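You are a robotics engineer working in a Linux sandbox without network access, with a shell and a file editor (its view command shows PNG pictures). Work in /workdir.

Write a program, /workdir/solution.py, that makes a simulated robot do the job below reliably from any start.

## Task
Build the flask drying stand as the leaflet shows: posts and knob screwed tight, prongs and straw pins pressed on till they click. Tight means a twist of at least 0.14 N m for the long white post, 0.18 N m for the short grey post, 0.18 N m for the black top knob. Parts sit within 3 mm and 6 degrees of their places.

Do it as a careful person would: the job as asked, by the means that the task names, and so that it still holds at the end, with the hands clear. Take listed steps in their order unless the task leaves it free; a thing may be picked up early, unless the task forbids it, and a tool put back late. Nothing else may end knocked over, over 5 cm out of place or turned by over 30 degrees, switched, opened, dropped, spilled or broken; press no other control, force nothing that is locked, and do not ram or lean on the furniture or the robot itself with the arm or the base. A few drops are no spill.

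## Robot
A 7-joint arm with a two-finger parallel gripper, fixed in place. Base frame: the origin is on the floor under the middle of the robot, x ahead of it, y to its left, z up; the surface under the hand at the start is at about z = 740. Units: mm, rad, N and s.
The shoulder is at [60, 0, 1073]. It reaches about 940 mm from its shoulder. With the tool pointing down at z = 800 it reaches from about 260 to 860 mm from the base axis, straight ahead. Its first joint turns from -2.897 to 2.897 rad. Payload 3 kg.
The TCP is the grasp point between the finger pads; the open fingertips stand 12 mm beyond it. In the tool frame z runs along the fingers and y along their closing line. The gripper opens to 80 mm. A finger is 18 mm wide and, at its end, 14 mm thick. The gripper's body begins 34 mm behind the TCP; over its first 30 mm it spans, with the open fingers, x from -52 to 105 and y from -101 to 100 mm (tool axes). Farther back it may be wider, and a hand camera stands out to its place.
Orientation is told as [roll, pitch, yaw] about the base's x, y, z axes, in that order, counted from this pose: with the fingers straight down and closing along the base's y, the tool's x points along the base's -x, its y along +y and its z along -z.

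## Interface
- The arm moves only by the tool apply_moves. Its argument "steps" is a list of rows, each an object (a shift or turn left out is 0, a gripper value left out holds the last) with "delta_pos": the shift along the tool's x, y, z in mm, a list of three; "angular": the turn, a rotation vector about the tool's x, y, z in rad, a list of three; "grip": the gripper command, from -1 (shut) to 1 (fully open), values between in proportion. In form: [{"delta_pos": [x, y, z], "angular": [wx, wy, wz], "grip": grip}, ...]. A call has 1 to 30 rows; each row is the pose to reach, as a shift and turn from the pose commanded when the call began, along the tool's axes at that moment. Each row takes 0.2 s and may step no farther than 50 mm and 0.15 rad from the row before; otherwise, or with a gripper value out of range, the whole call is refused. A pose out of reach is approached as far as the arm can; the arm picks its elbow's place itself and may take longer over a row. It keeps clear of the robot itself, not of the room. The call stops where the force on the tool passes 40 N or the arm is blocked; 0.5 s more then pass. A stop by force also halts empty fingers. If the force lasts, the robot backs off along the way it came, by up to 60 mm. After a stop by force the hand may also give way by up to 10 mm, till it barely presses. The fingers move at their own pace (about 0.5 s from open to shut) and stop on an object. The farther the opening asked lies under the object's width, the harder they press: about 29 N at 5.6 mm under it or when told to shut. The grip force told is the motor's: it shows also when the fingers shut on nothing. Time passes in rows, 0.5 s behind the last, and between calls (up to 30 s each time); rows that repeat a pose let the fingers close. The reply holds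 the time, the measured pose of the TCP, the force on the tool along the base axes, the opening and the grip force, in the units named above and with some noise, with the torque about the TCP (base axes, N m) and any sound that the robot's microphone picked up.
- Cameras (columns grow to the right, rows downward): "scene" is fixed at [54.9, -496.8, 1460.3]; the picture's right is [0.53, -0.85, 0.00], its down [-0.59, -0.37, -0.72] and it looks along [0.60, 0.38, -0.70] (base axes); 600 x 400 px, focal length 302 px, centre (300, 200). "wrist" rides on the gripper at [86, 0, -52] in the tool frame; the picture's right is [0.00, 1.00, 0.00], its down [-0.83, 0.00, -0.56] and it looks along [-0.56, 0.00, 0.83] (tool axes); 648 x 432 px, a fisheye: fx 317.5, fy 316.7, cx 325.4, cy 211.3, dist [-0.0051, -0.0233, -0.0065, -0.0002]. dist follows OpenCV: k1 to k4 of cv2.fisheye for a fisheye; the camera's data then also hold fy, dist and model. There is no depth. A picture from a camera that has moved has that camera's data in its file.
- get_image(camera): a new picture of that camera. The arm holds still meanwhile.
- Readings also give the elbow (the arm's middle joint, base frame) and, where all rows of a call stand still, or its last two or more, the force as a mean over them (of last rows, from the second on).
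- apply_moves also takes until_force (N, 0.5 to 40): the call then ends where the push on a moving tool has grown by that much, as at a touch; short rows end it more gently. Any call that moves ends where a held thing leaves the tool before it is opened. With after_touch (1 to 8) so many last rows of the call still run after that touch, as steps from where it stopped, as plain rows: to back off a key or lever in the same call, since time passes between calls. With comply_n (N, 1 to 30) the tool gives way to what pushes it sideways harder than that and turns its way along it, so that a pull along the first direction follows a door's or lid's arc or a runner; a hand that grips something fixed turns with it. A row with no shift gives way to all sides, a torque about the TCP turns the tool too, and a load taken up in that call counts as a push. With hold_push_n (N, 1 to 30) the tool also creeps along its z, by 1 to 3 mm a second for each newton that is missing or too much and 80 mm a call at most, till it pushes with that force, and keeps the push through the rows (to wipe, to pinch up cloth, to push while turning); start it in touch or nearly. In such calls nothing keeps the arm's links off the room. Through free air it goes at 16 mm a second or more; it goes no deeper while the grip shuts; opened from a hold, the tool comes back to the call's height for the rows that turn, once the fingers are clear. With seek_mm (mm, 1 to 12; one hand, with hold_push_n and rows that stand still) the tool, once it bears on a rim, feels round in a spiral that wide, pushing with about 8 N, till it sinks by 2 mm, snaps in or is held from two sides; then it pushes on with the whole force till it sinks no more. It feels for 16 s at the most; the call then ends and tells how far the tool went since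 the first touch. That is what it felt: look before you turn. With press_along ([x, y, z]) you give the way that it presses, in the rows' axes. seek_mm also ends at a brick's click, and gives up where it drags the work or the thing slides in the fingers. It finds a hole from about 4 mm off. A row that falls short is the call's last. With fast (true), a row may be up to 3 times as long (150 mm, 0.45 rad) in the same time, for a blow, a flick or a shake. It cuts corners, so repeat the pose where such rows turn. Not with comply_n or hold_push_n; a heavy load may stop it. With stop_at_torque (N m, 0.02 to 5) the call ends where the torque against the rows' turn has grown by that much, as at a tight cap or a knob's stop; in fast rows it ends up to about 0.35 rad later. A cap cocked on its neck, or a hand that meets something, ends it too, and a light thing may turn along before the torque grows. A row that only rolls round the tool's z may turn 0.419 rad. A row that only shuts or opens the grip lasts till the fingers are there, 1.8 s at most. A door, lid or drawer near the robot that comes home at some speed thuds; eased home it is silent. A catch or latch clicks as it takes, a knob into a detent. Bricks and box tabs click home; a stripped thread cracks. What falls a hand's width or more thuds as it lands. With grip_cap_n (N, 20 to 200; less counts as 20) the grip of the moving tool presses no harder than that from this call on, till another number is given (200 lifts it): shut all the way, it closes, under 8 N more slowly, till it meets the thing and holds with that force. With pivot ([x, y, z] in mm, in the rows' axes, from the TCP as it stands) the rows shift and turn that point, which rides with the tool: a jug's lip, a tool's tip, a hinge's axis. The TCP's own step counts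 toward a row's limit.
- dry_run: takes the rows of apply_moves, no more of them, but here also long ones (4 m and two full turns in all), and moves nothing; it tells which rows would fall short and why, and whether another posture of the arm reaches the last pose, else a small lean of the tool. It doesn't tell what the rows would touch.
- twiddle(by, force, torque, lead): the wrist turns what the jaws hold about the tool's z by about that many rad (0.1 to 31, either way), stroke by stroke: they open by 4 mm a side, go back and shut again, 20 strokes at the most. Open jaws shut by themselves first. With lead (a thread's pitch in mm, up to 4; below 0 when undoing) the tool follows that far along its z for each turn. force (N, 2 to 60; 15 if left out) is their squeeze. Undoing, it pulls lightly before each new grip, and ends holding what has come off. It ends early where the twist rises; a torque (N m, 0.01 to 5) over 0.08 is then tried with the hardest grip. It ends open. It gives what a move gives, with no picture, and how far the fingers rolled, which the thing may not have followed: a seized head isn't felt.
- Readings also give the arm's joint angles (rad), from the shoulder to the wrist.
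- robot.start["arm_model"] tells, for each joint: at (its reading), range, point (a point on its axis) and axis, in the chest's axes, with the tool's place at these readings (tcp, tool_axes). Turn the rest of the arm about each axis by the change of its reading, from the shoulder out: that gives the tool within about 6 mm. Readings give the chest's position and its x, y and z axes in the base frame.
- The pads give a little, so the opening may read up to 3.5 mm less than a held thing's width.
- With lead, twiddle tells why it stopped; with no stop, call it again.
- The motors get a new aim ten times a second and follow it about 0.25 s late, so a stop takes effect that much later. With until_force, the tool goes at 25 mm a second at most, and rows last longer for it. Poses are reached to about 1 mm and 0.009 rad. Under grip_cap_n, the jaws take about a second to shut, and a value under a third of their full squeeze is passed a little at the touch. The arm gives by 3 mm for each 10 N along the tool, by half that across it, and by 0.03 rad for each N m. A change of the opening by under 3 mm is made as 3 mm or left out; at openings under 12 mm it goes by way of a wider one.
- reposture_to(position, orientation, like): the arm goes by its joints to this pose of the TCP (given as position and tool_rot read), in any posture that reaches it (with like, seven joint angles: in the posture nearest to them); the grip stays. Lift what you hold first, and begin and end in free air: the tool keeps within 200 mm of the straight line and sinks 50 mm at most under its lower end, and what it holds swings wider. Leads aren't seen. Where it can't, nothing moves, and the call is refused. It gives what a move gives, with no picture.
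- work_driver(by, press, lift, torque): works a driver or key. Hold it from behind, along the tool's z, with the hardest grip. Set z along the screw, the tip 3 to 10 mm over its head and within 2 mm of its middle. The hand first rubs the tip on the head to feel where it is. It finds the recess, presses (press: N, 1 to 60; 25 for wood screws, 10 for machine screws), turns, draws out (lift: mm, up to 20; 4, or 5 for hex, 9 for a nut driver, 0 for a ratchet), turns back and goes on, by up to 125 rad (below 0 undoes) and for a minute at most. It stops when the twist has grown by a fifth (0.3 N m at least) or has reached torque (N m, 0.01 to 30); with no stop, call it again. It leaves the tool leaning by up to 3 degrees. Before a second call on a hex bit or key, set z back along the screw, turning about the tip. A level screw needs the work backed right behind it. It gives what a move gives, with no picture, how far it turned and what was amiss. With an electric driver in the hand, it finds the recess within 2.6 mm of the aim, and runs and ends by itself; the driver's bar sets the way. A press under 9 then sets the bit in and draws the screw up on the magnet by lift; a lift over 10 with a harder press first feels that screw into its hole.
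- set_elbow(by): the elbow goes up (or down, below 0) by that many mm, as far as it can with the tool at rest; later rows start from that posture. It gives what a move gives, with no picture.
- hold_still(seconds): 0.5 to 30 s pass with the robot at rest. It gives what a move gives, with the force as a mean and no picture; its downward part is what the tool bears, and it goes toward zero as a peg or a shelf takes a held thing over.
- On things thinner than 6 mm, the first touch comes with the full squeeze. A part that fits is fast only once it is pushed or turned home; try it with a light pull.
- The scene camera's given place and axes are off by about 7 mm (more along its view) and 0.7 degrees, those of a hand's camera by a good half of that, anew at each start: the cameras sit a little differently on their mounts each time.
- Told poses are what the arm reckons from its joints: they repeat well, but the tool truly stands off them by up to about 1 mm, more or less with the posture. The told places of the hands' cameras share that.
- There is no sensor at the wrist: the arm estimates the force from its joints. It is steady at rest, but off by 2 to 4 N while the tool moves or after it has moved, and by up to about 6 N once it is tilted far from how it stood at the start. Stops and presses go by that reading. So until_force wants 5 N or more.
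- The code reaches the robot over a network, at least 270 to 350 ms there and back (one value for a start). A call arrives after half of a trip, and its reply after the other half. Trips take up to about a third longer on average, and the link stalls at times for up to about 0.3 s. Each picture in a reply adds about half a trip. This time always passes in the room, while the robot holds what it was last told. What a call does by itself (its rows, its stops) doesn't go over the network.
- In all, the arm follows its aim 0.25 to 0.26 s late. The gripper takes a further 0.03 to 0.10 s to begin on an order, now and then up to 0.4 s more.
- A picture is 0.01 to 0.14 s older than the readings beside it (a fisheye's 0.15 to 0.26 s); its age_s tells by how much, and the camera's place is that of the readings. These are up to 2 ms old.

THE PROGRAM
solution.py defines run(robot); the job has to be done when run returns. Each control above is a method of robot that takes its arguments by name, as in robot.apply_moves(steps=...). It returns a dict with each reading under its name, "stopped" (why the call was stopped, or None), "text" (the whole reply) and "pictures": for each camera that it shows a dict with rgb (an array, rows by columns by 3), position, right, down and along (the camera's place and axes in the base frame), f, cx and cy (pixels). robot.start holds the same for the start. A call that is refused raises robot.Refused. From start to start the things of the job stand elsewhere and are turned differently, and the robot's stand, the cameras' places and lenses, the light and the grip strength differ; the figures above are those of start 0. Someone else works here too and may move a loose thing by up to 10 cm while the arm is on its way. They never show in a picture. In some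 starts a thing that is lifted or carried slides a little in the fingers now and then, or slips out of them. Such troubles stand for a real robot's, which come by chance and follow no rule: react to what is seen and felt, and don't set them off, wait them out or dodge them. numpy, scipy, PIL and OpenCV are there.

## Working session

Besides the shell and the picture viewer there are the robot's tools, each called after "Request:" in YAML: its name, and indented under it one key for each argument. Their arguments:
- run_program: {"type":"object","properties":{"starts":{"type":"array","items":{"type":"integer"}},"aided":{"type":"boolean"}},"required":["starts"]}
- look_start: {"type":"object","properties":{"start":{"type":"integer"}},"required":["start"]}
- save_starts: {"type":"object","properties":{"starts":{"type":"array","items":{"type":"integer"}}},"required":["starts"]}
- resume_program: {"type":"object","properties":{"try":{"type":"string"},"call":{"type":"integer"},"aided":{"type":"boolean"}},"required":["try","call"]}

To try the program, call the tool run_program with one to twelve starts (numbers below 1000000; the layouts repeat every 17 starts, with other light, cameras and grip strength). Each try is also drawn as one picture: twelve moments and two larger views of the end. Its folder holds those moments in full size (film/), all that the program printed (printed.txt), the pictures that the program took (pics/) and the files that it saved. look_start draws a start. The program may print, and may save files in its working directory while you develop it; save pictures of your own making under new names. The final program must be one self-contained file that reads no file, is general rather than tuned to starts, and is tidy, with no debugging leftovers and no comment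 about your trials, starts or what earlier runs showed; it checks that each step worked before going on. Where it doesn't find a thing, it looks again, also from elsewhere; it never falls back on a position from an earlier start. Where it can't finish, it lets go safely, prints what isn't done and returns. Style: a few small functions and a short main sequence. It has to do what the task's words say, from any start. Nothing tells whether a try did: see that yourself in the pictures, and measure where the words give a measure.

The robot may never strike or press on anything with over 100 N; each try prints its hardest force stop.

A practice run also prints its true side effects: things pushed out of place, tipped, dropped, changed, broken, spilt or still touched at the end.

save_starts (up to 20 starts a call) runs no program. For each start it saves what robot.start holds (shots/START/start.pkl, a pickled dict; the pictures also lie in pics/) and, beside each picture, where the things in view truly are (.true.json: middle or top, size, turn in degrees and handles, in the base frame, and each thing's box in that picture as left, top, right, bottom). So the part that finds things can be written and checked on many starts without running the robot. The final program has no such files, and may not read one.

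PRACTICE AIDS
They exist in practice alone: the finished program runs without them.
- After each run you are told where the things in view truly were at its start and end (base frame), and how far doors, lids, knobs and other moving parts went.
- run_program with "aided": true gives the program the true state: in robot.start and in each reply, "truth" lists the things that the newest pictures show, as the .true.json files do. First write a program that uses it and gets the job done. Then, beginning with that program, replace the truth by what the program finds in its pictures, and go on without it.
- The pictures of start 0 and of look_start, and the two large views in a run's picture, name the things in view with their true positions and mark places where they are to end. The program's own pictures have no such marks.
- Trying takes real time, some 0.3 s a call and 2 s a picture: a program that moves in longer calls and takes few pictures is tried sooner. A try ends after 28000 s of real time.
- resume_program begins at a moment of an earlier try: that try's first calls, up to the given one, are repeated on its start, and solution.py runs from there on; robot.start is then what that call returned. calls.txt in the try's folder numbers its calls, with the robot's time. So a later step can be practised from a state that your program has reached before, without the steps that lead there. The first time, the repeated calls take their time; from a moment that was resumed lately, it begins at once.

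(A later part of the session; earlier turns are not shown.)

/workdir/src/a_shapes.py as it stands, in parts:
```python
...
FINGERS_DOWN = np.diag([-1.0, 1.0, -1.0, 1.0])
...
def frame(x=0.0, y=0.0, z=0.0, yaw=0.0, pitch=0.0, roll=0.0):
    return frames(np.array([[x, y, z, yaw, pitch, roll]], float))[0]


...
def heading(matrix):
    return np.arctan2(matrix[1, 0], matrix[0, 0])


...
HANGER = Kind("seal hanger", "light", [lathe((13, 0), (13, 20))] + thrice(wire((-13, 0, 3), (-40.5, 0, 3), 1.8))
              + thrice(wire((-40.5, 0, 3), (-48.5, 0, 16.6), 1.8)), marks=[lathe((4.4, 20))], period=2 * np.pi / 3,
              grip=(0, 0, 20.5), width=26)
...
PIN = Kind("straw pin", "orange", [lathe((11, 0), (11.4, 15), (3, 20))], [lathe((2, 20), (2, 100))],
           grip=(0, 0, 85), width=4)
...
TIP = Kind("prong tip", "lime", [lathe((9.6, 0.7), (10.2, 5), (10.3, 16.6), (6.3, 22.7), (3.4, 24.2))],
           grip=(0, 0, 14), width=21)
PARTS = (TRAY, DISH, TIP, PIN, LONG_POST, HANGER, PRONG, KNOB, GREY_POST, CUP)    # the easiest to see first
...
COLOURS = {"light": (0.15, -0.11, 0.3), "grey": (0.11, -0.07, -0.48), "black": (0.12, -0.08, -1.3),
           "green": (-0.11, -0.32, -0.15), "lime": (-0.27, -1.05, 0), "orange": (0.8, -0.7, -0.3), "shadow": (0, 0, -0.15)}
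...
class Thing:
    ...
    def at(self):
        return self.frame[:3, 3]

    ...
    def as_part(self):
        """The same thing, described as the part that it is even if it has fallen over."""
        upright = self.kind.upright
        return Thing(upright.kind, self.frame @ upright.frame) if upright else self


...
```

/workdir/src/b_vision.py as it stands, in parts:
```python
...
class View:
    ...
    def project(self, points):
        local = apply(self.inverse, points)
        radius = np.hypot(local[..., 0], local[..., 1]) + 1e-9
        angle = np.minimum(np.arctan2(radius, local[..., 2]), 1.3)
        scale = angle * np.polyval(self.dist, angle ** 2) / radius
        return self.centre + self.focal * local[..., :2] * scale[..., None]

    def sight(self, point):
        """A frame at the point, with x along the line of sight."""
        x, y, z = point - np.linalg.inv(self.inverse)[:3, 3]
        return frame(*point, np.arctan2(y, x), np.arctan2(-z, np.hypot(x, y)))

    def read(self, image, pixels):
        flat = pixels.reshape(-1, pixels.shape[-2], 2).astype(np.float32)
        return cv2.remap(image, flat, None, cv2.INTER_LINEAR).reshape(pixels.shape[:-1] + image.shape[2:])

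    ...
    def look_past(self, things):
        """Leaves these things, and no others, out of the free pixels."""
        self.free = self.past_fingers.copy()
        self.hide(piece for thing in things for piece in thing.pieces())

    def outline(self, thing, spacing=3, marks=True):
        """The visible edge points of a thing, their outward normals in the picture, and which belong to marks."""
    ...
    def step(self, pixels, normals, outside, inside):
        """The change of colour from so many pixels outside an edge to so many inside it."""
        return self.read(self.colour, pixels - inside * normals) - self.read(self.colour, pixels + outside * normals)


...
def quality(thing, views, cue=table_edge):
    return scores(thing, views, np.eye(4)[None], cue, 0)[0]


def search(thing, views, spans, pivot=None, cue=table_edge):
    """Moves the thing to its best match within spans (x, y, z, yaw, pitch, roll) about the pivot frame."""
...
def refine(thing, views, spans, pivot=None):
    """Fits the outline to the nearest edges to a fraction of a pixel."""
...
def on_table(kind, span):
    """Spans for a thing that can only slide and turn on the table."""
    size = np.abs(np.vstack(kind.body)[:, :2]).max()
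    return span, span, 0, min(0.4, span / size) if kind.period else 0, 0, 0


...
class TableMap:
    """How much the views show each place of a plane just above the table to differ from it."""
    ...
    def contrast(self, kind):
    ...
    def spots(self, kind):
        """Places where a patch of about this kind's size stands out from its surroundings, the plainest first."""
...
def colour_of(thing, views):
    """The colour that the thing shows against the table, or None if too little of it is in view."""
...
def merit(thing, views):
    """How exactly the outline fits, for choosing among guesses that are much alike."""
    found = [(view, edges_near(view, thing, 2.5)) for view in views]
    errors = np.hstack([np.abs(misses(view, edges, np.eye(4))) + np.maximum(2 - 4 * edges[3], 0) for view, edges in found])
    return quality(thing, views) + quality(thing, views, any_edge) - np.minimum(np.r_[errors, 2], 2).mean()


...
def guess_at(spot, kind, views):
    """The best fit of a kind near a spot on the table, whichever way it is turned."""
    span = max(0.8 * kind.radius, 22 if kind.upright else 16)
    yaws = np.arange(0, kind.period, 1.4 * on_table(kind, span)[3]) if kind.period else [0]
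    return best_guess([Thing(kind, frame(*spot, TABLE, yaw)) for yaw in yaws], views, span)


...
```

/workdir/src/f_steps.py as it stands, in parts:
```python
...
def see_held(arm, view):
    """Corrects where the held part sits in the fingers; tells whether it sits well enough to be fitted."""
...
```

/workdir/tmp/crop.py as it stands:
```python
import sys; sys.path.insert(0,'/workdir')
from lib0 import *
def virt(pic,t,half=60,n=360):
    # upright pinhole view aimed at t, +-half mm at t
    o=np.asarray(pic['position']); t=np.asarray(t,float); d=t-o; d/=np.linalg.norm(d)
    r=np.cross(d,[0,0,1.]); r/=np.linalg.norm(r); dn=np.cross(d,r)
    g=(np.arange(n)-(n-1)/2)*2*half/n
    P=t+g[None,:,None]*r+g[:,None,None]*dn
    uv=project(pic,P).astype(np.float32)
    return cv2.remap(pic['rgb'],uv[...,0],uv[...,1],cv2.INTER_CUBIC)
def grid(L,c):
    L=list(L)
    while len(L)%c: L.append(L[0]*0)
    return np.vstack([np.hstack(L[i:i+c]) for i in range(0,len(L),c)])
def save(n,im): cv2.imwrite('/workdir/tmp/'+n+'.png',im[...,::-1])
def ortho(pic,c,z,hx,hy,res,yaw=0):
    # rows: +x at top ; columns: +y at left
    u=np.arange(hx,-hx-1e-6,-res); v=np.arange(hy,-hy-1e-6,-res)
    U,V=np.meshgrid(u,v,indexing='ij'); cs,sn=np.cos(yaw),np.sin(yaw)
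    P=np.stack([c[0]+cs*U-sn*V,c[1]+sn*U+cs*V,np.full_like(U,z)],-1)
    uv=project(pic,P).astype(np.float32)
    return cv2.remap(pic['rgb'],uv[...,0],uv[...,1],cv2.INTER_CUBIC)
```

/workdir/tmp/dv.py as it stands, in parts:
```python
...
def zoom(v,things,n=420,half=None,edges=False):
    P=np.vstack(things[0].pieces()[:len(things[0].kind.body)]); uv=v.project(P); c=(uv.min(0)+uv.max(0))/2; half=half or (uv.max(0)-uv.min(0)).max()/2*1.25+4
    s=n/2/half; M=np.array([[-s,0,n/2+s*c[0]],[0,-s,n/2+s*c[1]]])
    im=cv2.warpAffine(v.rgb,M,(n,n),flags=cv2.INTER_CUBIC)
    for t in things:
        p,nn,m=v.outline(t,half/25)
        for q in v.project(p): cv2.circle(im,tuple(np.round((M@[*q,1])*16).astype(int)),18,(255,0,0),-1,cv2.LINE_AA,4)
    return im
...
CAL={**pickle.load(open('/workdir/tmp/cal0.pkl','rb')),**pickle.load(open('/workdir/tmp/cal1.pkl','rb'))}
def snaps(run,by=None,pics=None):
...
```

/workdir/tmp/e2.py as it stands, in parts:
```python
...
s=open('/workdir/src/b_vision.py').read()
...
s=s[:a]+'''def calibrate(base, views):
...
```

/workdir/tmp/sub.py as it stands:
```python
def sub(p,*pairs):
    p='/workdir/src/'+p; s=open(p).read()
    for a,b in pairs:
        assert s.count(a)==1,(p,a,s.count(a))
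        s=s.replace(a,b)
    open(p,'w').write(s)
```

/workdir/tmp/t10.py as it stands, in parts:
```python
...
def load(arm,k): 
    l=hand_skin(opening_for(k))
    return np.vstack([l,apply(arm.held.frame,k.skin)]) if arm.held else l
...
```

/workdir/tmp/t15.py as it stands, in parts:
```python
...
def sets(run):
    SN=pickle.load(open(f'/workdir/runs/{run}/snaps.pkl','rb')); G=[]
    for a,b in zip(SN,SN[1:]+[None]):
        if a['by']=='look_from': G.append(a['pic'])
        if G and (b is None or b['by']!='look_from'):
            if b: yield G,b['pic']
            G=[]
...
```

```bash
cd /workdir; cat src/b_vision.py; sed -n 40,80p tmp/dv.py; cat tmp/t15.py
```

```text
# ---------------------------------------------------------------- seeing

OPPONENTS = np.array([[1, 0, 0], [-1, -1, 1], [0, 1, 0]], np.float32)    # red - green, blue - green, green


class View:
    """One picture of the wrist camera, with the pixels that are free to look through."""

    def __init__(self, picture, tool, opening, mount):
        self.light = cv2.GaussianBlur(picture["rgb"].astype(np.float32), (0, 0), 0.7) + 12
        self.colour = np.log(self.light) @ OPPONENTS
        self.centre = np.array([picture["cx"], picture["cy"]])
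        self.focal = np.array([picture["f"], picture["fy"]])
        self.dist = np.r_[np.asarray(picture["dist"])[::-1], 1]
        self.told = np.eye(4)
        self.told[:3, :3] = Rotation.from_matrix(np.c_[picture["right"], picture["down"], picture["along"]]).as_matrix()
        self.told[:3, 3] = picture["position"]
        self.tool = tool
        self.set_mount(mount)
        rows, columns = np.indices(self.light.shape[:2])
        self.free = (np.hypot(columns - self.centre[0], rows - self.centre[1]) < self.focal[0]).astype(np.uint8)
        self.free[[0, 1, -2, -1]] = 0
        self.hide(apply(tool, piece) for piece in fingers(opening + 2) + fingers(opening) + [PALM])
        self.past_fingers = self.free

    def set_mount(self, mount):
        self.inverse = np.linalg.inv(self.told @ frame(*mount))

    def project(self, points):
        local = apply(self.inverse, points)
        radius = np.hypot(local[..., 0], local[..., 1]) + 1e-9
        angle = np.minimum(np.arctan2(radius, local[..., 2]), 1.3)
        scale = angle * np.polyval(self.dist, angle ** 2) / radius
        return self.centre + self.focal * local[..., :2] * scale[..., None]

    def sight(self, point):
        """A frame at the point, with x along the line of sight."""
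        x, y, z = point - np.linalg.inv(self.inverse)[:3, 3]
        return frame(*point, np.arctan2(y, x), np.arctan2(-z, np.hypot(x, y)))

    def read(self, image, pixels):
        flat = pixels.reshape(-1, pixels.shape[-2], 2).astype(np.float32)
        return cv2.remap(image, flat, None, cv2.INTER_LINEAR).reshape(pixels.shape[:-1] + image.shape[2:])

    def flatten(self, points):
        local = apply(self.inverse, points)
        return local[:, :2] / np.maximum(local[:, 2:], 1.0)

    def rim(self, piece, spacing):
        """Points all round the silhouette of a convex piece, so many pixels apart, and the way along it."""
        corners = piece[cv2.convexHull(self.flatten(piece).astype(np.float32), returnPoints=False).ravel()]
        corners = np.vstack([corners, corners[:1]])
        run = np.r_[0, np.cumsum(np.linalg.norm(np.diff(self.project(corners), axis=0), axis=1) + 1e-9)]
        stops = np.linspace(0, run[-1], max(8, int(run[-1] / spacing)) * 2 + 1)[1::2]
        side = np.searchsorted(run, stops) - 1
        along = corners[side + 1] - corners[side]
        return corners[side] + along * ((stops - run[side]) / np.diff(run)[side])[:, None], along

    def covers(self, piece, points):
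        hull = cv2.convexHull(self.flatten(piece).astype(np.float32))[:, 0]
        edge = np.roll(hull, -1, 0) - hull
        offset = self.flatten(points)[:, None] - hull
        inward = (edge[:, 0] * offset[..., 1] - edge[:, 1] * offset[..., 0]) / (np.hypot(*edge.T) + 1e-12)
        return inward.min(1) > -0.003

    def hide(self, pieces):
        for piece in pieces:
            polygon = np.round(self.project(self.rim(piece, 3)[0])).astype(np.int32)
            cv2.fillPoly(self.free, [polygon], 0)

    def look_past(self, things):
        """Leaves these things, and no others, out of the free pixels."""
        self.free = self.past_fingers.copy()
        self.hide(piece for thing in things for piece in thing.pieces())

    def outline(self, thing, spacing=3, marks=True):
        """The visible edge points of a thing, their outward normals in the picture, and which belong to marks."""
        pieces = thing.pieces()
        if not self.read(self.free, self.project(pieces[0])[None]).any():
            return np.zeros((0, 3)), np.zeros((0, 2)), np.zeros(0, bool)
        marks = [apply(thing.frame, mark) for mark in thing.kind.marks if marks]
        found = []
        for piece in pieces[:len(thing.kind.body)] + marks:
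            points, along = self.rim(piece, spacing)
            is_mark = any(piece is mark for mark in marks)
            others = [] if is_mark else [other for other in pieces if other is not piece]
            keep = ~np.any([self.covers(other, points) for other in others] + [np.zeros(len(points))], 0)
            found.append(np.c_[points, along, np.full(len(points), is_mark)][keep])
        points, along, is_mark = np.hsplit(np.vstack(found), [3, 6])
        pixels = self.project(points)
        normals = (self.project(points + 1e-3 * along) - pixels)[:, ::-1] * [1, -1]
        normals /= np.linalg.norm(normals, axis=1)[:, None] + 1e-12
        keep = self.read(self.free, np.stack([pixels + 2 * normals, pixels - 2 * normals])).all(0)
        return points[keep], normals[keep], is_mark[keep, 0] > 0

    def step(self, pixels, normals, outside, inside):
        """The change of colour from so many pixels outside an edge to so many inside it."""
        return self.read(self.colour, pixels - inside * normals) - self.read(self.colour, pixels + outside * normals)


def any_edge(step, kind):
    """How plainly a change of colour shows an edge."""
    return np.linalg.norm(step * [4, 4, 1], axis=-1)


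def table_edge(step, kind):
    """The same against the table, which is bluer than everything on it and brighter than the dark parts."""
    return step @ np.float32([2.5, -2.5, -0.4 * (kind.colour in ("grey", "black"))])


def plainness(step, is_mark, cue, kind):
    return np.where(is_mark, -step[..., 2], cue(step, kind))


def scores(thing, views, motions, cue, slack):
    """For each motion of the thing, the share of its outline that lies within slack (mm) of an edge."""
    found = []
    for view in views:
        gap = max(1.5, slack * view.focal[0] / np.linalg.norm(apply(view.inverse, thing.at)))
        points, normals, is_mark = view.outline(thing, max(3, gap), marks=slack < 1.5)
        if len(points):
            step = view.step(view.project(apply(motions, points)), normals, gap, gap)
            found.append(np.tanh(plainness(step, is_mark, cue, thing.kind) / 0.3))
    return np.hstack(found + [np.zeros((len(motions), 4))]).mean(1)


def quality(thing, views, cue=table_edge):
    return scores(thing, views, np.eye(4)[None], cue, 0)[0]


def search(thing, views, spans, pivot=None, cue=table_edge):
    """Moves the thing to its best match within spans (x, y, z, yaw, pitch, roll) about the pivot frame."""
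    spans = np.array(spans, float)
    while spans[:3].max() > 2:
        about = frame(*thing.at) if pivot is None else pivot
        motions = about @ frames(grid(*[np.linspace(-s, s, 9) if s else [0] for s in spans])) @ np.linalg.inv(about)
        thing.frame = motions[np.argmax(scores(thing, views, motions, cue, spans[:3].max() / 6))] @ thing.frame
        spans /= 3


def edges_near(view, thing, reach):
    """For each outline point, the best edge within so many pixels: (points, normals, pixels, weights)."""
    points, normals, is_mark = view.outline(thing, 2)
    if not len(points):
        return points, normals, normals, np.zeros(0)
    offsets = np.arange(-reach - 0.75, reach + 0.8, 0.25)
    pixels = view.project(points)
    across = view.read(view.light, pixels + offsets[:, None, None] * normals)
    power = plainness((across[:-6] - across[6:]) / (across.mean(0) + 1) @ OPPONENTS, is_mark, any_edge, thing.kind)
    offsets = offsets[3:-3]
    best = np.argmax(power * np.exp(-0.3 * (offsets[:, None] / reach) ** 2), 0)
    weights = np.clip(power[best, np.arange(len(best))] / 0.3, 0, 1) * (np.abs(offsets[best]) < reach)
    return points, normals, pixels + offsets[best, None] * normals, weights


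def misses(view, edges, motion):
    points, normals, pixels, weights = edges
    return ((view.project(apply(motion, points)) - pixels) * normals).sum(1) * weights


def solve(residuals, scale):
    """Robust least squares, with a weak pull toward zero; scale is each unknown's likely size."""
    scale = np.array(scale, float)
    return scale * least_squares(lambda q: np.r_[residuals(q * scale), 0.3 * q], 0 * scale, loss="soft_l1", f_scale=0.4).x


def refine(thing, views, spans, pivot=None):
    """Fits the outline to the nearest edges to a fraction of a pixel."""
    for reach in (3, 2):
        about = frame(*thing.at) if pivot is None else pivot
        edges = [edges_near(view, thing, reach) for view in views]

        def motion(shift):
            return about @ frame(*shift) @ np.linalg.inv(about)

        best = solve(lambda shift: np.hstack([misses(v, e, motion(shift)) for v, e in zip(views, edges)]), spans)
        thing.frame = motion(best) @ thing.frame


def on_table(kind, span):
    """Spans for a thing that can only slide and turn on the table."""
    size = np.abs(np.vstack(kind.body)[:, :2]).max()
    return span, span, 0, min(0.4, span / size) if kind.period else 0, 0, 0


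def locate(thing, views, span):
    """Sharpens the place of a thing that is known to within span; tells whether it shows there."""
    search(thing, views, on_table(thing.kind, span), cue=any_edge)
    refine(thing, views, on_table(thing.kind, 3))
    return quality(thing, views, any_edge) > 0.6


def calibrate(base, views):
    """Finds how the camera truly sits on its mount from views of the base and the pads, and corrects the base."""
    sightings = [(view, kind) for view in views for kind in (BASE, PADS)]
    for rough in (True, False):
        found = []
        for view, kind in sightings:
            view.free = view.past_fingers if kind is BASE else np.ones_like(view.free)
            thing = Thing(kind, base.frame if kind is BASE else view.tool)
            if rough:
                search(thing, [view], (12, 12, 12, 0, 0, 0) if kind is BASE else (7, 7, 7, 0, 0, 0), cue=any_edge)
                refine(thing, [view], (3, 3, 3, 0.02, 0.02, 0.02))
            found.append((edges_near(view, thing, 2), np.linalg.inv(thing.frame)))

        def residuals(unknown):
            for view in views:
                view.set_mount(unknown[:6])
            moved = base.frame @ frame(*unknown[6:])
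            return np.hstack([misses(view, edges, (moved if kind is BASE else view.tool) @ back)
                              for (view, kind), (edges, back) in zip(sightings, found)])

        best = solve(residuals, (4, 4, 4, 0.01, 0.01, 0.01, 4, 4, 2, 0.02))
        residuals(best)
        base.frame = base.frame @ frame(*best[6:])
    return best[:6]


class TableMap:
    """How much the views show each place of a plane just above the table to differ from it."""

    xs, ys = np.arange(240, 1040, 3.0), np.arange(-740, 740, 3.0)

    def __init__(self, views, height):
        points = grid(self.xs, self.ys, [TABLE + height]).reshape(len(self.xs), -1, 3)
        self.layers = [(view, view.project(points)) for view in views]
        contrast = self.contrast(BASE)
        areas = ndimage.label(ndimage.binary_opening((contrast < 0.37) & (contrast != 0), iterations=4))[0]
        bare = np.argwhere(areas == 1 + np.bincount(areas.ravel())[1:].argmax())[:, ::-1].astype(np.int32)
        self.inland = 3 * ndimage.distance_transform_edt(cv2.fillConvexPoly(0 * contrast, cv2.convexHull(bare), 1))

    def contrast(self, kind):
        total = seen = 0
        for view, pixels in self.layers:
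            free = view.read(view.free, pixels) > 0
            layer = view.read(table_edge(view.colour, kind), pixels)
            total = total + free * (layer - np.percentile(layer[free], 30))
            seen = seen + free
        return (total / np.maximum(seen, 1)).astype(np.float32)

    def spots(self, kind):
        """Places where a patch of about this kind's size stands out from its surroundings, the plainest first."""
        contrast, radius = self.contrast(kind), kind.radius
        inner, smooth = (cv2.GaussianBlur(contrast, (0, 0), radius * k / 3) for k in (0.45, 0.2))
        ring = lathe(((1.3 * radius + 9) / 3, 0))[::3, :2].round()
        lift = inner - np.percentile([ndimage.shift(smooth, way, order=0, mode="nearest") for way in ring], 70, 0)
        i, j = np.nonzero((lift == ndimage.maximum_filter(lift, int(radius / 2) | 1)) & (lift > 0.06) & (self.inland > 20))
        return [(self.xs[i[k]], self.ys[j[k]]) for k in np.argsort(-lift[i, j])]


def colour_of(thing, views):
    """The colour that the thing shows against the table, or None if too little of it is in view."""
    outlines = [(view, *view.outline(thing.as_part(), marks=False)) for view in views]
    steps = [view.step(view.project(points), normals, 7, 2.5) for view, points, normals, _ in outlines if len(points)]
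    if sum(map(len, steps)) > 25:
        step = np.median(np.vstack(steps), 0)
        return min(COLOURS, key=lambda name: np.linalg.norm((step - COLOURS[name]) * [1, 1, 0.22]))


def shows(thing, views):
    """Whether the views show this very thing here."""
    return quality(thing, views, any_edge) > 0.7 and colour_of(thing, views) == thing.kind.colour and merit(thing, views) > 0.3


def shows_mouth(cup, view):
    """Whether the end that is taken for the cup's top is the dark, open one."""
    end, side = view.read(view.colour, view.project(apply(cup.frame, [[(0, 0, 71), (20, 0, 40)]])))[0, :, 2]
    return end < side - 0.7


def merit(thing, views):
    """How exactly the outline fits, for choosing among guesses that are much alike."""
    found = [(view, edges_near(view, thing, 2.5)) for view in views]
    errors = np.hstack([np.abs(misses(view, edges, np.eye(4))) + np.maximum(2 - 4 * edges[3], 0) for view, edges in found])
    return quality(thing, views) + quality(thing, views, any_edge) - np.minimum(np.r_[errors, 2], 2).mean()


def best_guess(guesses, views, span):
    for guess in guesses:
        search(guess, views, on_table(guess.kind, span))
    best = sorted(guesses, key=lambda guess: quality(guess, views) + quality(guess, views, any_edge))[-3:]
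    for guess in best:
        refine(guess, views, on_table(guess.kind, 3))
    return max(best, key=lambda guess: merit(guess, views))


def guess_at(spot, kind, views):
    """The best fit of a kind near a spot on the table, whichever way it is turned."""
    span = max(0.8 * kind.radius, 22 if kind.upright else 16)
    yaws = np.arange(0, kind.period, 1.4 * on_table(kind, span)[3]) if kind.period else [0]
    return best_guess([Thing(kind, frame(*spot, TABLE, yaw)) for yaw in yaws], views, span)


def find_parts(table, views, known, wanted, may_lie):
    """Looks all over the table for the wanted kinds, each as often as it is listed."""
    found = []
    for kind in filter(wanted.count, PARTS):
        for view in views:
            view.look_past(known + found)
        poses = [kind, FALLEN[kind]] if may_lie and kind in FALLEN else [kind]
        guesses = [guess_at(spot, pose, views) for spot in table.spots(kind)[:6 if kind.radius > 40 else 14] for pose in poses]
        taken = []
        for guess in sorted(guesses, key=lambda guess: -merit(guess, views)):
            if shows(guess, views) and all(np.linalg.norm(guess.at - other.at) > 20 for other in found + taken):
                taken.append(guess)
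        found += taken[:wanted.count(kind)]
    return found

NAMES={'green prong tip':TIP,'brush cup':CUP,'green lid dish':DISH,'flask prong':PRONG,'straw pin':PIN,'long white post':LONG_POST,'short grey post':GREY_POST,'white drip tray':TRAY,'black top knob':KNOB,'seal hanger':HANGER}
DBG=[]
K={k.name:k for k in PARTS+(BASE,LEAFLET)}; K.update({k.name+'_':f for k,f in FALLEN.items()})
def world(s): return [Thing(K[n],f) for n,f in pickle.load(open(f'/workdir/tmp/w{s}.pkl','rb'))]
def topview(W,title='',extra=None,sc=0.55):
    im=np.full((int(760*sc),int(1200*sc),3),255,np.uint8); c=W[0].at
    px=lambda P:np.c_[(c[1]+600-P[:,1])*sc,(c[0]+280-P[:,0])*sc].astype(np.int32)
    col={'light':(150,150,150),'dark':(0,0,0),'green':(40,130,60),'lime':(100,230,0),'orange':(255,130,0)}
    for t in W:
        for p in t.pieces(): cv2.fillConvexPoly(im,cv2.convexHull(px(p)),(80,80,255) if t.kind is PRONG else (220,220,160) if t.kind is LEAFLET else col[t.kind.colour])
    if extra is not None:
        for q in px(extra): cv2.circle(im,tuple(q),0,(255,0,0))
    cv2.circle(im,tuple(px(SHOULDER[None])[0]),int(795*sc),(255,0,0)); cv2.putText(im,title,(5,20),0,0.6,(0,0,0)); return im
CAL={**pickle.load(open('/workdir/tmp/cal0.pkl','rb')),**pickle.load(open('/workdir/tmp/cal1.pkl','rb'))}
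def snaps(run,by=None,pics=None):
    d=f'/workdir/runs/{run}'; F=sorted([f for f in glob.glob(d+'/pics/*.png') if not f.endswith('000_scene.png')],key=lambda f:int(os.path.basename(f).split('_')[0])); mk=lambda L:[Thing(K[n],f.copy()) for n,f in L]
    for s in pickle.load(open(d+'/snaps.pkl','rb')):
        if by and s['by'] not in by: continue
        if pics is not None and s['pic'] not in pics: continue
        if run in CAL:
            off=np.array([0,0,CAL[run][1][2,3]-740]); s=dict(s,mount=CAL[run][0],offset=off,tool=frame(*-off)@s['tool'])
        p=loadpic(F[s['pic']]); p['position']=p['position']-s['offset']; v=View(p,s['tool'],s['w'],s['mount']); v.rgb=p['rgb']
        s=dict(s,fixed=mk(s['fixed']),loose=mk(s['loose']),held=(mk(s['held']) or [None])[0]); s['view']=v
        yield s
from dv import *
import time,collections
# re-run take_stock's detection on the view sets of recorded runs: t15.py first|later runs
def sets(run):
    SN=pickle.load(open(f'/workdir/runs/{run}/snaps.pkl','rb')); G=[]
    for a,b in zip(SN,SN[1:]+[None]):
        if a['by']=='look_from': G.append(a['pic'])
        if G and (b is None or b['by']!='look_from'):
            if b: yield G,b['pic']
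            G=[]
for run in sys.argv[2:]:
    for n,(G,nx) in enumerate(sets(run)):
        if (n==0)!=(sys.argv[1]=='first') or n>2: continue
        G=G[10:16] if n==0 and run not in CAL else G[:6]
        S=list(snaps(run,pics=G+[nx])); nxt=S[-1]; views=[s['view'] for s in S[:6]]
        for v in views: v.look_past(nxt['fixed'])
        wanted=[s.kind for s in STEPS[nxt['done']:]]; t0=time.time()
        F=find_parts(TableMap(views,10),views,nxt['fixed'],wanted,n>0)
        d=[min([np.linalg.norm(f.at-t.at) for t in nxt['loose'] if t.kind is f.kind]+[99]) for f in F]
        miss=collections.Counter(k.name for k in wanted)-collections.Counter(f.kind.name for f in F)
        print(run,G[0],len(wanted),len(F),round(time.time()-t0),dict(miss),[(f.kind.name,bool(f.kind.upright),f.at.round()) for f,x in zip(F,d) if x>5],flush=True)
```

```bash
cd /workdir; sed -n 575,593p runs/031_start47/log.txt | sed -E 's/ +/ /g' | cut -c1-120; ls runs/031_start47/pics | sed -n '135,142p'
```

```text
[ 402 p 85 t 874.1] pic
[ 403 p 85 t 877.5] apply 9 [ 712.9 200.1 1060.5] [ 0. -0. -0.61] F [-1. 0. -1.] Tz -0.22 w 80.1 j [ 0.67 0.47 -0.47 1.5
[ 404 p 86 t 877.5] pic
[ 404 p 86 t 877.5] < base [726.21 81.18 740. ] 0.0034168158387152658 leaflet [906.45 80.54 740. ] mount [-0.23 1.67 -2.
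[ 404 p 86 t 877.5] < prong tip [ 553.02 -165.55 740. ] 0.0
[ 404 p 86 t 877.5] < prong tip [628.13 336.72 740. ] 0.0
[ 404 p 86 t 877.5] < prong tip [ 554.07 -263.48 740. ] 0.0
[ 404 p 86 t 877.5] < prong tip [ 748.05 -103.81 740. ] 0.0
[ 404 p 86 t 877.5] < straw pin [604.08 230.78 740. ] 0.0
[ 404 p 86 t 877.5] < straw pin [854.07 297.56 740. ] 0.0
[ 404 p 86 t 877.5] < flask prong [772.75 287.89 740. ] 0.0
[ 404 p 86 t 877.5] < flask prong [593.77 -82.1 740. ] 0.0
[ 404 p 86 t 877.5] < flask prong [ 681.37 -170.73 740. ] 0.0
[ 404 p 86 t 877.5] < flask prong [808.74 368.75 740. ] 0.0
[ 404 p 86 t 877.5] < top knob [ 458.08 -109.88 740. ] 0.0
[ 404 p 86 t 877.5] < brush cup [566.54 531.08 740. ] 0.0
[ 404 p 86 t 877.5] > stand_up 
[ 404 p 86 t 877.5] > carry_out (4, 'seal hanger')
[ 404 p 86 t 877.5] > fetch 
398_wrist.json
398_wrist.png
404_wrist.json
404_wrist.png
407_wrist.json
407_wrist.png
416_wrist.json
416_wrist.png
```

```bash
cd /workdir/tmp; cat > t44.py <<'E'
from dv import *
S=list(snaps('031_start47',pics=range(69,88))); nxt=S[-1]; views=[s['view'] for s in S[:6]]
for v in views: v.look_past(nxt['fixed'])
T=TableMap(views,10)
for v in views: v.look_past(nxt['fixed']+[t for t in nxt['loose'] if t.kind in (TIP,PIN)])
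sp=T.spots(HANGER); print([tuple(s) for s in sp][:25])
g=guess_at((455,243),HANGER,views); print(g.at,heading(g.frame),quality(g,views,any_edge),quality(g,views),colour_of(g,views),merit(g,views))
i,j=int((455-240)/3),int((243+740)/3); print('inland',T.inland[i,j])
c=T.contrast(HANGER); im=np.clip(c*200+60,0,255).astype(np.uint8)[::-1,::-1]; im=cv2.cvtColor(cv2.resize(im,None,fx=2,fy=2),cv2.COLOR_GRAY2RGB)
a=np.hstack([zoom(v,[g],330,70) for v in (views[0],views[1],views[5])]); im=cv2.resize(im,(a.shape[1],im.shape[0]))
save('a',np.vstack([a,im]))
E
python t44.py
```

```text
[(np.float64(681.0), np.float64(-173.0)), (np.float64(594.0), np.float64(-80.0)), (np.float64(771.0), np.float64(289.0)), (np.float64(807.0), np.float64(367.0)), (np.float64(456.0), np.float64(247.0)), (np.float64(459.0), np.float64(-113.0)), (np.float64(633.0), np.float64(100.0)), (np.float64(612.0), np.float64(241.0)), (np.float64(867.0), np.float64(310.0)), (np.float64(741.0), np.float64(-89.0)), (np.float64(924.0), np.float64(385.0)), (np.float64(861.0), np.float64(271.0)), (np.float64(849.0), np.float64(274.0)), (np.float64(897.0), np.float64(520.0)), (np.float64(564.0), np.float64(556.0)), (np.float64(606.0), np.float64(217.0)), (np.float64(555.0), np.float64(523.0)), (np.float64(573.0), np.float64(574.0)), (np.float64(912.0), np.float64(550.0)), (np.float64(834.0), np.float64(283.0)), (np.float64(831.0), np.float64(19.0)), (np.float64(957.0), np.float64(-134.0)), (np.float64(897.0), np.float64(-122.0)), (np.float64(897.0), np.float64(145.0)), (np.float64(894.0), np.float64(265.0))]
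[455.22 243.53 740.  ] 0.8031990784530272 0.858877649616801 0.7639892245400309 grey 1.2011542152095218
inland 447.0
```

View /workdir/tmp/a.png

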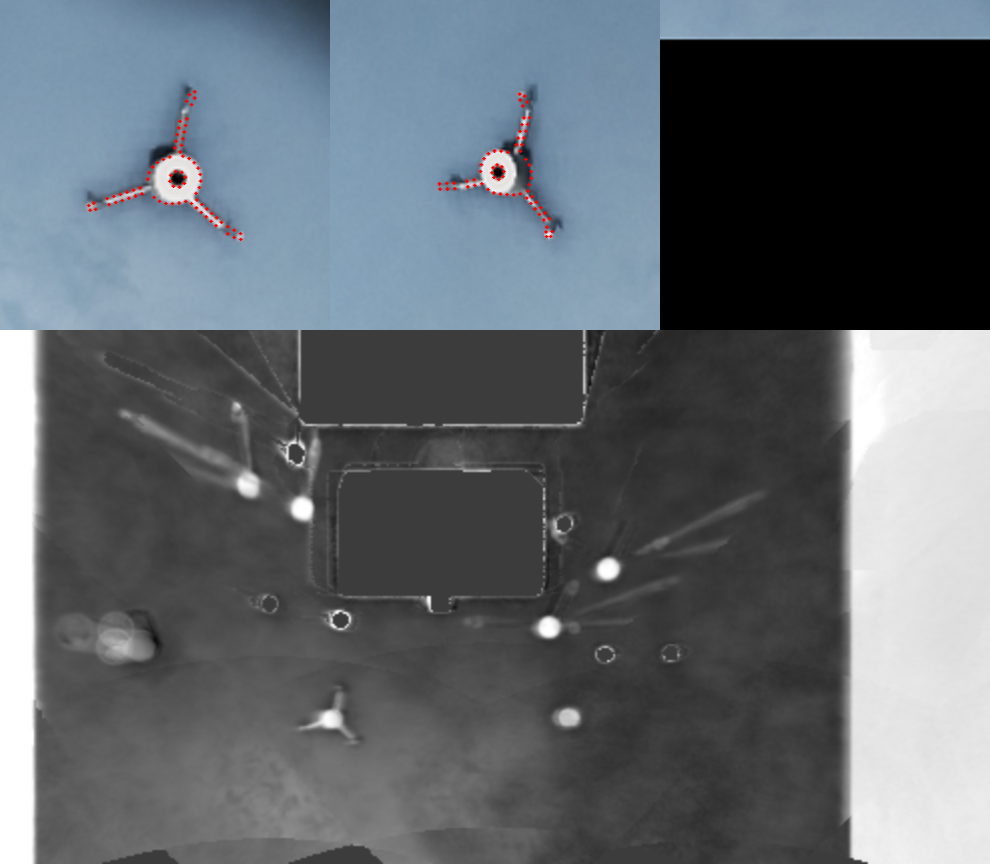

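```bash
cd /workdir/tmp; cat > t45.py <<'E'
from dv import *
exec(open('t15.py').read().split('for run in')[0])
out=[]
for run in sys.argv[2:]:
    for n,(G,nx) in enumerate(sets(run)):
        G=G[10:16] if n==0 and run not in CAL else G[:6]
        S=list(snaps(run,pics=G+[nx])); nxt=S[-1]; views=[s['view'] for s in S[:6]]
        L=nxt['loose']
        for t in L:
            k=t.as_part().kind
            for v in views: v.look_past(nxt['fixed']+[o for o in L if PARTS.index(o.as_part().kind)<PARTS.index(k)])
            O=[(view,*view.outline(t.as_part(),marks=False)) for view in views]
            st=[view.step(view.project(p),nn,7,2.5) for view,p,nn,_ in O if len(p)]
            if st: out.append((run,n,k.name,k.colour,np.median(np.vstack(st),0),sum(map(len,st)),quality(t,views,any_edge),merit(t,views),t.at.copy()))
pickle.dump(out,open(sys.argv[1],'wb'))
E
R=($(ls ../runs | grep -E "^0(25|29|31)_")); python t45.py c0.pkl ${R[@]:0:17} & python t45.py c1.pkl ${R[@]:17}; wait
cat > t46.py <<'E'
from dv import *
D=pickle.load(open('c0.pkl','rb'))+pickle.load(open('c1.pkl','rb'))
for k in PARTS:
    R=[d for d in D if d[2]==k.name]; X=np.array([d[4] for d in R])
    dist={n:np.linalg.norm((X-c)*[1,1,0.22],axis=1) for n,c in COLOURS.items()}
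    own=dist.pop(k.colour); oth=np.array(list(dist.values())); m=oth.min(0)-own
    print(f'{k.name:16s}',len(R),'lo',X.min(0),'hi',X.max(0),'margin',np.sort(m)[:3],list(dist)[oth[:,m.argmin()].argmin()],'q',np.sort([d[6] for d in R])[:2],'merit',np.sort([d[7] for d in R])[:3], 'n',min(d[5] for d in R))
E
python t46.py
```

```text
drip tray        42 lo [ 0.12 -0.17  0.11] hi [ 0.2  -0.09  0.54] margin [0.1  0.1  0.11] grey q [0.9  0.92] merit [0.72 0.83 0.89] n 190
lid dish         44 lo [-0.13 -0.37 -0.23] hi [-0.09 -0.3  -0.04] margin [0.3  0.3  0.31] shadow q [0.92 0.93] merit [1.24 1.24 1.28] n 123
prong tip        276 lo [-0.31 -1.21 -0.26] hi [-0.23 -0.96  0.21] margin [0.57 0.57 0.58] green q [0.88 0.88] merit [1.25 1.29 1.33] n 29
straw pin        110 lo [ 0.79 -0.81 -0.73] hi [ 0.96 -0.56 -0.11] margin [0.68 0.77 0.78] light q [0.92 0.92] merit [1.43 1.45 1.48] n 46
long white post  42 lo [ 0.15 -0.17  0.31] hi [ 0.2  -0.11  0.65] margin [0.14 0.14 0.16] grey q [0.91 0.91] merit [1.4  1.43 1.45] n 56
seal hanger      48 lo [ 0.1  -0.13  0.  ] hi [ 0.17 -0.07  0.46] margin [0.02 0.02 0.05] grey q [0.79 0.82] merit [0.85 0.93 0.96] n 102
flask prong      253 lo [ 0.11 -0.17  0.15] hi [ 0.21 -0.08  0.65] margin [0.1  0.1  0.11] grey q [0.84 0.85] merit [0.76 0.79 0.79] n 33
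top knob         52 lo [ 0.06 -0.11 -1.58] hi [ 0.15 -0.03 -1.12] margin [0.1  0.11 0.11] grey q [0.92 0.92] merit [1.29 1.29 1.32] n 45
short grey post  45 lo [ 0.09 -0.09 -0.78] hi [ 0.13 -0.05 -0.35] margin [0.05 0.05 0.06] black q [0.87 0.87] merit [1.21 1.23 1.24] n 48
brush cup        55 lo [-0.17 -0.31 -0.55] hi [-0.09 -0.24  0.07] margin [0.18 0.19 0.19] shadow q [0.9  0.92] merit [0.43 0.57 0.77] n 89
```

```bash
cd /workdir/tmp; python - <<'E'
from sub import sub
sub('b_vision.py',('''def colour_of(thing, views):
    """The colour that the thing shows against the table, or None if too little of it is in view."""
''','''def has_its_colour(thing, views):
    """Whether enough of the thing is in view, and no other colour suits it clearly better than its own."""
'''),
('''    if sum(map(len, steps)) > 25:
        step = np.median(np.vstack(steps), 0)
        return min(COLOURS, key=lambda name: np.linalg.norm((step - COLOURS[name]) * [1, 1, 0.22]))
''','''    if sum(map(len, steps)) <= 25:
        return False
    step = np.median(np.vstack(steps), 0)
    off = {name: np.linalg.norm((step - colour) * [1, 1, 0.22]) for name, colour in COLOURS.items()}
    return off[thing.kind.colour] < min(off.values()) + 0.06
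'''),
('colour_of(thing, views) == thing.kind.colour and','has_its_colour(thing, views) and'))
E
sed -i 's/colour_of(g,views)/has_its_colour(g,views)/' t44.py; python t44.py | tail -2
(python t15.py later $(ls ../runs | grep -E "^0(29|31)_") > o1.txt &  python t15.py first $(ls ../runs | grep -E "^031_") > o2.txt ; wait) > /dev/null 2>&1 &
cd ..; grep -n "see_held False\|> pick_up ('flask" runs/031_start49/log.txt runs/031_start52/log.txt | sed -E 's/ +/ /g; s/array//g' | cut -c1-210; grep -h "see_held" runs/031_start49/log.txt | grep "<" | tail -32 | sed -E 's/ +/ /g' | tr '\n' ';'
```

```text
[455.22 243.53 740.  ] 0.8031990784530272 0.858877649616801 0.7639892245400309 True 1.2011542152095218
inland 447.0
runs/031_start49/log.txt:539:[ 390 p 61 t 704.5] > pick_up ('flask prong', ([ 722.06, -257.1 , 740. ]), (0, 0), ([ 722.06, -257.1 , 858. , -0.37, 0. ]), ([771.08, -30.41, 896. , 1.35, 0. ]), 16)
runs/031_start49/log.txt:556:[ 401 p 64 t 723.9] < see_held False [ 1.31 -0.57 118.6 ]
runs/031_start49/log.txt:597:[ 422 p 71 t 761.9] > pick_up ('flask prong', ([ 768.28, -165.25, 740. ]), (0, 0), ([ 768.28, -165.25, 858. , -0.23, 0. ]), ([771.27, -30.91, 896. , 1.35, 0. ]), 16)
runs/031_start49/log.txt:614:[ 433 p 74 t 811.7] < see_held False [ 1.74 -0.45 118.32]
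runs/031_start49/log.txt:655:[ 454 p 81 t 850.1] > pick_up ('flask prong', ([ 768.41, -165.26, 740. ]), (0, 0), ([ 768.41, -165.26, 858. , -0.23, 0. ]), ([771.44, -31.06, 896. , 1.35, 0. ]), 16)
runs/031_start49/log.txt:672:[ 465 p 84 t 900.0] < see_held False [ 2.14 -1.04 118.64]
runs/031_start49/log.txt:713:[ 486 p 91 t 937.9] > pick_up ('flask prong', ([ 769.45, -164.29, 740. ]), (0, 0), ([ 769.45, -164.29, 858. , -0.23, 0. ]), ([771.52, -30.93, 896. , 1.35, 0. ]), 16)
runs/031_start49/log.txt:730:[ 497 p 94 t 988.1] < see_held False [ 1.14 -1.25 118.34]
runs/031_start49/log.txt:771:[ 518 p101 t1026.3] > pick_up ('flask prong', ([ 768. , -164.27, 740. ]), (0, 0), ([ 768. , -164.27, 858. , -0.23, 0. ]), ([771.25, -31.1 , 896. , 1.35, 0. ]), 16)
runs/031_start49/log.txt:809:[ 542 p106 t1094.4] > pick_up ('flask prong', ([836.4 , 288.67, 740. ]), (0.16, 0), ([836.4 , 288.67, 858. , 3.5 , 0.16]), ([770.6 , 192.8 , 896. , 0.96, 0.16]), 16)
runs/031_start49/log.txt:850:[ 569 p111 t1138.3] > pick_up ('flask prong', ([ 628.63, -250.12, 740. ]), (0, 0), ([ 628.63, -250.12, 858. , -0.41, 0. ]), ([681.5 , -31.38, 896. , 0.3 , 0. ]), 25)
runs/031_start49/log.txt:888:[ 593 p116 t1174.6] > pick_up ('flask prong', ([830.83, 377.64, 740. ]), (0.3, 0), ([830.83, 377.64, 858. , 3.6 , 0.3 ]), ([680.62, 192.63, 896. , 2.05, 0.3 ]), 25)
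runs/031_start52/log.txt:598:[ 431 p 70 t 752.5] > pick_up ('flask prong', ([ 708.09, -116.95, 740. ]), (0, 0), ([ 708.09, -116.95, 858. , -0.18, 0. ]), ([768.79, -31.84, 896. , 1.35, 0. ]), 16)
runs/031_start52/log.txt:637:[ 456 p 75 t 789.1] > pick_up ('flask prong', ([480.19, 502.72, 740. ]), (0, 0), ([480.19, 502.72, 858. , 0.87, 0. ]), ([768.88, 192.21, 896. , 0.96, 0. ]), 13)
runs/031_start52/log.txt:675:[ 480 p 80 t 825.5] > pick_up ('flask prong', ([ 584.6 , -286.58, 740. ]), (0, 0), ([ 584.6 , -286.58, 858. , -0.5 , 0. ]), ([679.17, -31.69, 896. , 0.3 , 0. ]), 25)
runs/031_start52/log.txt:692:[ 491 p 83 t 843.2] < see_held False [ 0.24 -0.04 132.55]
runs/031_start52/log.txt:731:[ 512 p 90 t 878.0] > pick_up ('flask prong', ([ 647.67, -164.23, 740. ]), (0, 0), ([ 647.67, -164.23, 858. , -0.27, 0. ]), ([678.61, -31.95, 896. , 0.3 , 0. ]), 25)
runs/031_start52/log.txt:767:[ 534 p 95 t 935.5] > pick_up ('flask prong', ([892.16, 382.87, 740. ]), (0.78, 6), ([886.35, 381.35, 858. , 3.4 , 0.78]), ([690.3 , 338.13, 858. , 3.46, 0.78]), 25)
runs/031_start52/log.txt:789:[ 550 p 98 t 963.9] > pick_up ('flask prong', ([697.14, 340.25, 740. ]), (0, 0), ([697.14, 340.25, 858. , 0.49, 0. ]), ([678.39, 191.82, 896. , -0.22, 0. ]), 25)
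[ 248 p 44 t 457.9] < see_held True [-0.53 -0.1 14.51];[ 250 p 45 t 460.0] < see_held True [-0.36 0.05 14.76];[ 337 p 49 t 622.2] < see_held True [26.39 0.47 54.23];[ 339 p 50 t 624.5] < see_held True [26.21 -0.06 54.1 ];[ 355 p 54 t 651.1] < see_held True [ 0.27 -0.79 84.94];[ 357 p 55 t 653.2] < see_held True [ 0.39 -0.48 85.03];[ 378 p 59 t 687.1] < see_held True [-0.29 0.7 84.85];[ 380 p 60 t 689.1] < see_held True [-0.31 0.91 84.84];[ 401 p 64 t 723.9] < see_held False [ 1.31 -0.57 118.6 ];[ 404 p 65 t 731.2] < see_held True [ 0.62 0.11 118.26];[ 433 p 74 t 811.7] < see_held False [ 1.74 -0.45 118.32];[ 436 p 75 t 819.0] < see_held True [ 0.98 0.4 117.95];[ 465 p 84 t 900.0] < see_held False [ 2.14 -1.04 118.64];[ 468 p 85 t 907.3] < see_held True [ 1.2 0.12 118.19];[ 497 p 94 t 988.1] < see_held False [ 1.14 -1.25 118.34];[ 500 p 95 t 995.5] < see_held True [ 0.45 -0.14 118.03];[ 529 p104 t1076.2] < see_held True [ 0.48 -0.7 117.93];[ 531 p105 t1078.3] < see_held True [ -0.04 -0.88 117.65];[ 556 p109 t1119.9] < see_held True [-19.16 -0.76 116.9 ];[ 558 p110 t1122.0] < see_held True [-19.34 -0.73 116.79];[ 580 p114 t1156.4] < see_held True [ 0.57 -0.25 118.73];[ 582 p115 t1158.5] < see_held True [ 0.08 -0.37 118.46];[ 605 p119 t1197.5] < see_held True [-34.4 -1.19 112.13];[ 607 p120 t1199.6] < see_held True [-34.5 -0.76 112.07];[ 630 p124 t1237.7] < see_held True [ 0.32 -0.53 14.46];[ 632 p125 t1239.8] < see_held True [ 0.21 -0.57 14.32];[ 665 p129 t1293.2] < see_held True [-0.55 -0.57 13.26];[ 667 p130 t1295.3] < see_held True [-0.69 -0.26 13.08];[ 688 p134 t1330.0] < see_held True [-5.55 0.2 15.5 ];[ 690 p135 t1332.0] < see_held True [-5.45 0.2 15.66];[ 712 p139 t1371.2] < see_held True [-5.56 -0.08 14.56];[ 714 p140 t1373.2] < see_held True [-5.52 0.13 14.65];
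```

```bash
cd /workdir/tmp; cat > t47.py <<'E'
from dv import *
ims=[]
for s in snaps('031_start49',pics=[64,74,104,105,65,114]):
    v=s['view']; v.look_past([]); h=Thing(s['held'].kind,s['tool']@s['held'].frame)
    class A: pass
    a=A(); a.held=Thing(h.kind,s['held'].frame.copy()); a.tool=s['tool']; a.pose=np.r_[s['tool'][:3,3],heading(s['tool']@FINGERS_DOWN),0]; a.grips=lambda k:True
    ok=see_held(a,v); g=Thing(h.kind,a.tool@a.held.frame)
    print(s['pic'],ok,a.held.at,quality(h,[v],any_edge),quality(g,[v],any_edge))
    ims.append(np.vstack([zoom(v,[],330) if 0 else zoom(v,[g],300,45)]))
save('a',np.vstack([np.hstack(ims[:3]),np.hstack(ims[3:])]))
E
python t47.py
```

```text
64 False [  1.31  -0.57 118.6 ] 0.3898177957636456 0.4830507727067235
65 True [  0.62   0.11 118.26] 0.9036068028578809 0.92379962895478
74 False [  1.74  -0.45 118.32] 0.3618965346650355 0.4661595644441027
104 True [  0.48  -0.7  117.93] 0.28662650105435833 0.5055499298849724
105 True [ -0.04  -0.88 117.65] 0.7078441771227517 0.7110415592954
114 True [  0.57  -0.25 118.73] 0.871723794777626 0.8722906806136482
```

View /workdir/tmp/a.png

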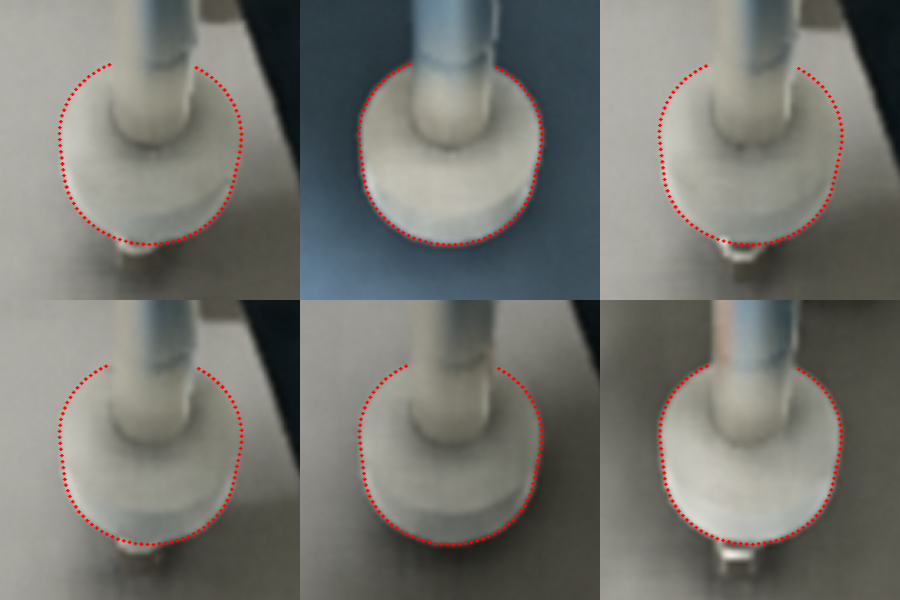

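```bash
cd /workdir/tmp; cat > t48.py <<'E'
from dv import *
out=[]
for run in sys.argv[2:]:
  for s in snaps(run,by=('line_up','set_aside')):
    view=s['view']; view.look_past([]); kind=s['held'].kind; taken=s['tool']@s['held'].frame; about=frame(*s['tool'][:3,3],heading(s['tool']@FINGERS_DOWN))
    steady, slid = Thing(kind, taken), Thing(kind, frame(z=-8) @ taken)
    if kind.period:
        search(steady, [view], on_table(kind, 3), about, any_edge); refine(steady, [view], on_table(kind, 1.5), about)
    else: refine(steady, [view], (0, 1.5, 1.5, 0, 0, 0), view.sight(steady.at))
    search(slid, [view], (2, 1, 9, 0, 0, 0), about, any_edge); refine(slid, [view], (1.5, 1, 3, 0.03 * bool(kind.period), 0.02, 0), about)
    out.append((run,s['pic'],s['by'],kind.name,quality(steady,[view],any_edge),quality(slid,[view],any_edge),np.linalg.norm(slid.at-taken[:3,3])))
pickle.dump(out,open(sys.argv[1],'wb'))
E
wait; sleep 200; cat o1.txt o2.txt | awk '$3!=$4 || $NF!="[]"'; wc -l o1.txt o2.txt; pgrep -f t15.py
```

```text
  2 o1.txt
  7 o2.txt
  9 total
9749
9761
```

```bash
cd /workdir/tmp; for i in $(seq 56); do pgrep -f t15.py >/dev/null || break; sleep 10; done; cat o1.txt o2.txt | awk '$3!=$4 || $NF!="[]"'; wc -l o1.txt o2.txt; pgrep -f t15.py
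```

```text
  9 o1.txt
 12 o2.txt
 21 total
9749
```

```bash
cd /workdir/tmp; python t48.py h0.pkl $(ls ../runs | grep -E "^0(29|31)_") ; cat > t49.py <<'E'
import pickle,numpy as np
D=pickle.load(open('h0.pkl','rb')); print(len(D))
for d in sorted(D,key=lambda d:max(d[4],d[5]))[:14]: print(d[:4],np.round(d[4:],2))
print('slid:')
for d in D:
    if d[6]>4 and d[5]>d[4]+0.08: print(d[:4],np.round(d[4:],2))
E
python t49.py;  cat o1.txt o2.txt | awk '$3!=$4 || $NF!="[]"'; wc -l o1.txt
```

```text
869
('029_start36', 80, 'line_up', 'flask prong') [0.42 0.42 1.78]
('031_start49', 74, 'line_up', 'flask prong') [0.47 0.47 1.33]
('031_start49', 84, 'line_up', 'flask prong') [0.48 0.48 1.64]
('031_start49', 64, 'line_up', 'flask prong') [0.48 0.48 1.04]
('031_start49', 94, 'line_up', 'flask prong') [0.49 0.49 1.83]
('031_start49', 104, 'line_up', 'flask prong') [0.51 0.51 1.53]
('029_start29', 70, 'line_up', 'flask prong') [0.53 0.53 0.88]
('031_start42', 67, 'line_up', 'flask prong') [0.56 0.56 0.57]
('029_start32', 74, 'line_up', 'flask prong') [0.56 0.56 1.6 ]
('029_start36', 70, 'line_up', 'flask prong') [0.6  0.6  1.43]
('031_start53', 75, 'line_up', 'flask prong') [0.62 0.63 1.2 ]
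('029_start41', 53, 'line_up', 'seal hanger') [0.59 0.64 1.77]
('031_start46', 70, 'line_up', 'flask prong') [0.64 0.64 1.47]
('031_start49', 39, 'line_up', 'seal hanger') [0.63 0.65 1.19]
slid:
('029_start36', 45, 'line_up', 'seal hanger') [0.42 0.67 6.67]
('029_start38', 45, 'line_up', 'drip tray') [0.85 0.95 6.44]
('029_start38', 86, 'line_up', 'seal hanger') [0.43 0.67 5.31]
('029_start39', 99, 'line_up', 'flask prong') [ 0.44  0.9  16.56]
('029_start41', 35, 'line_up', 'lid dish') [0.55 0.97 4.54]
('031_start47', 67, 'line_up', 'seal hanger') [0.43 0.74 8.16]
('031_start52', 83, 'line_up', 'flask prong') [ 0.36  0.88 14.97]
('031_start53', 19, 'set_aside', 'flask prong') [ 0.44  0.91 14.95]
13 o1.txt
```

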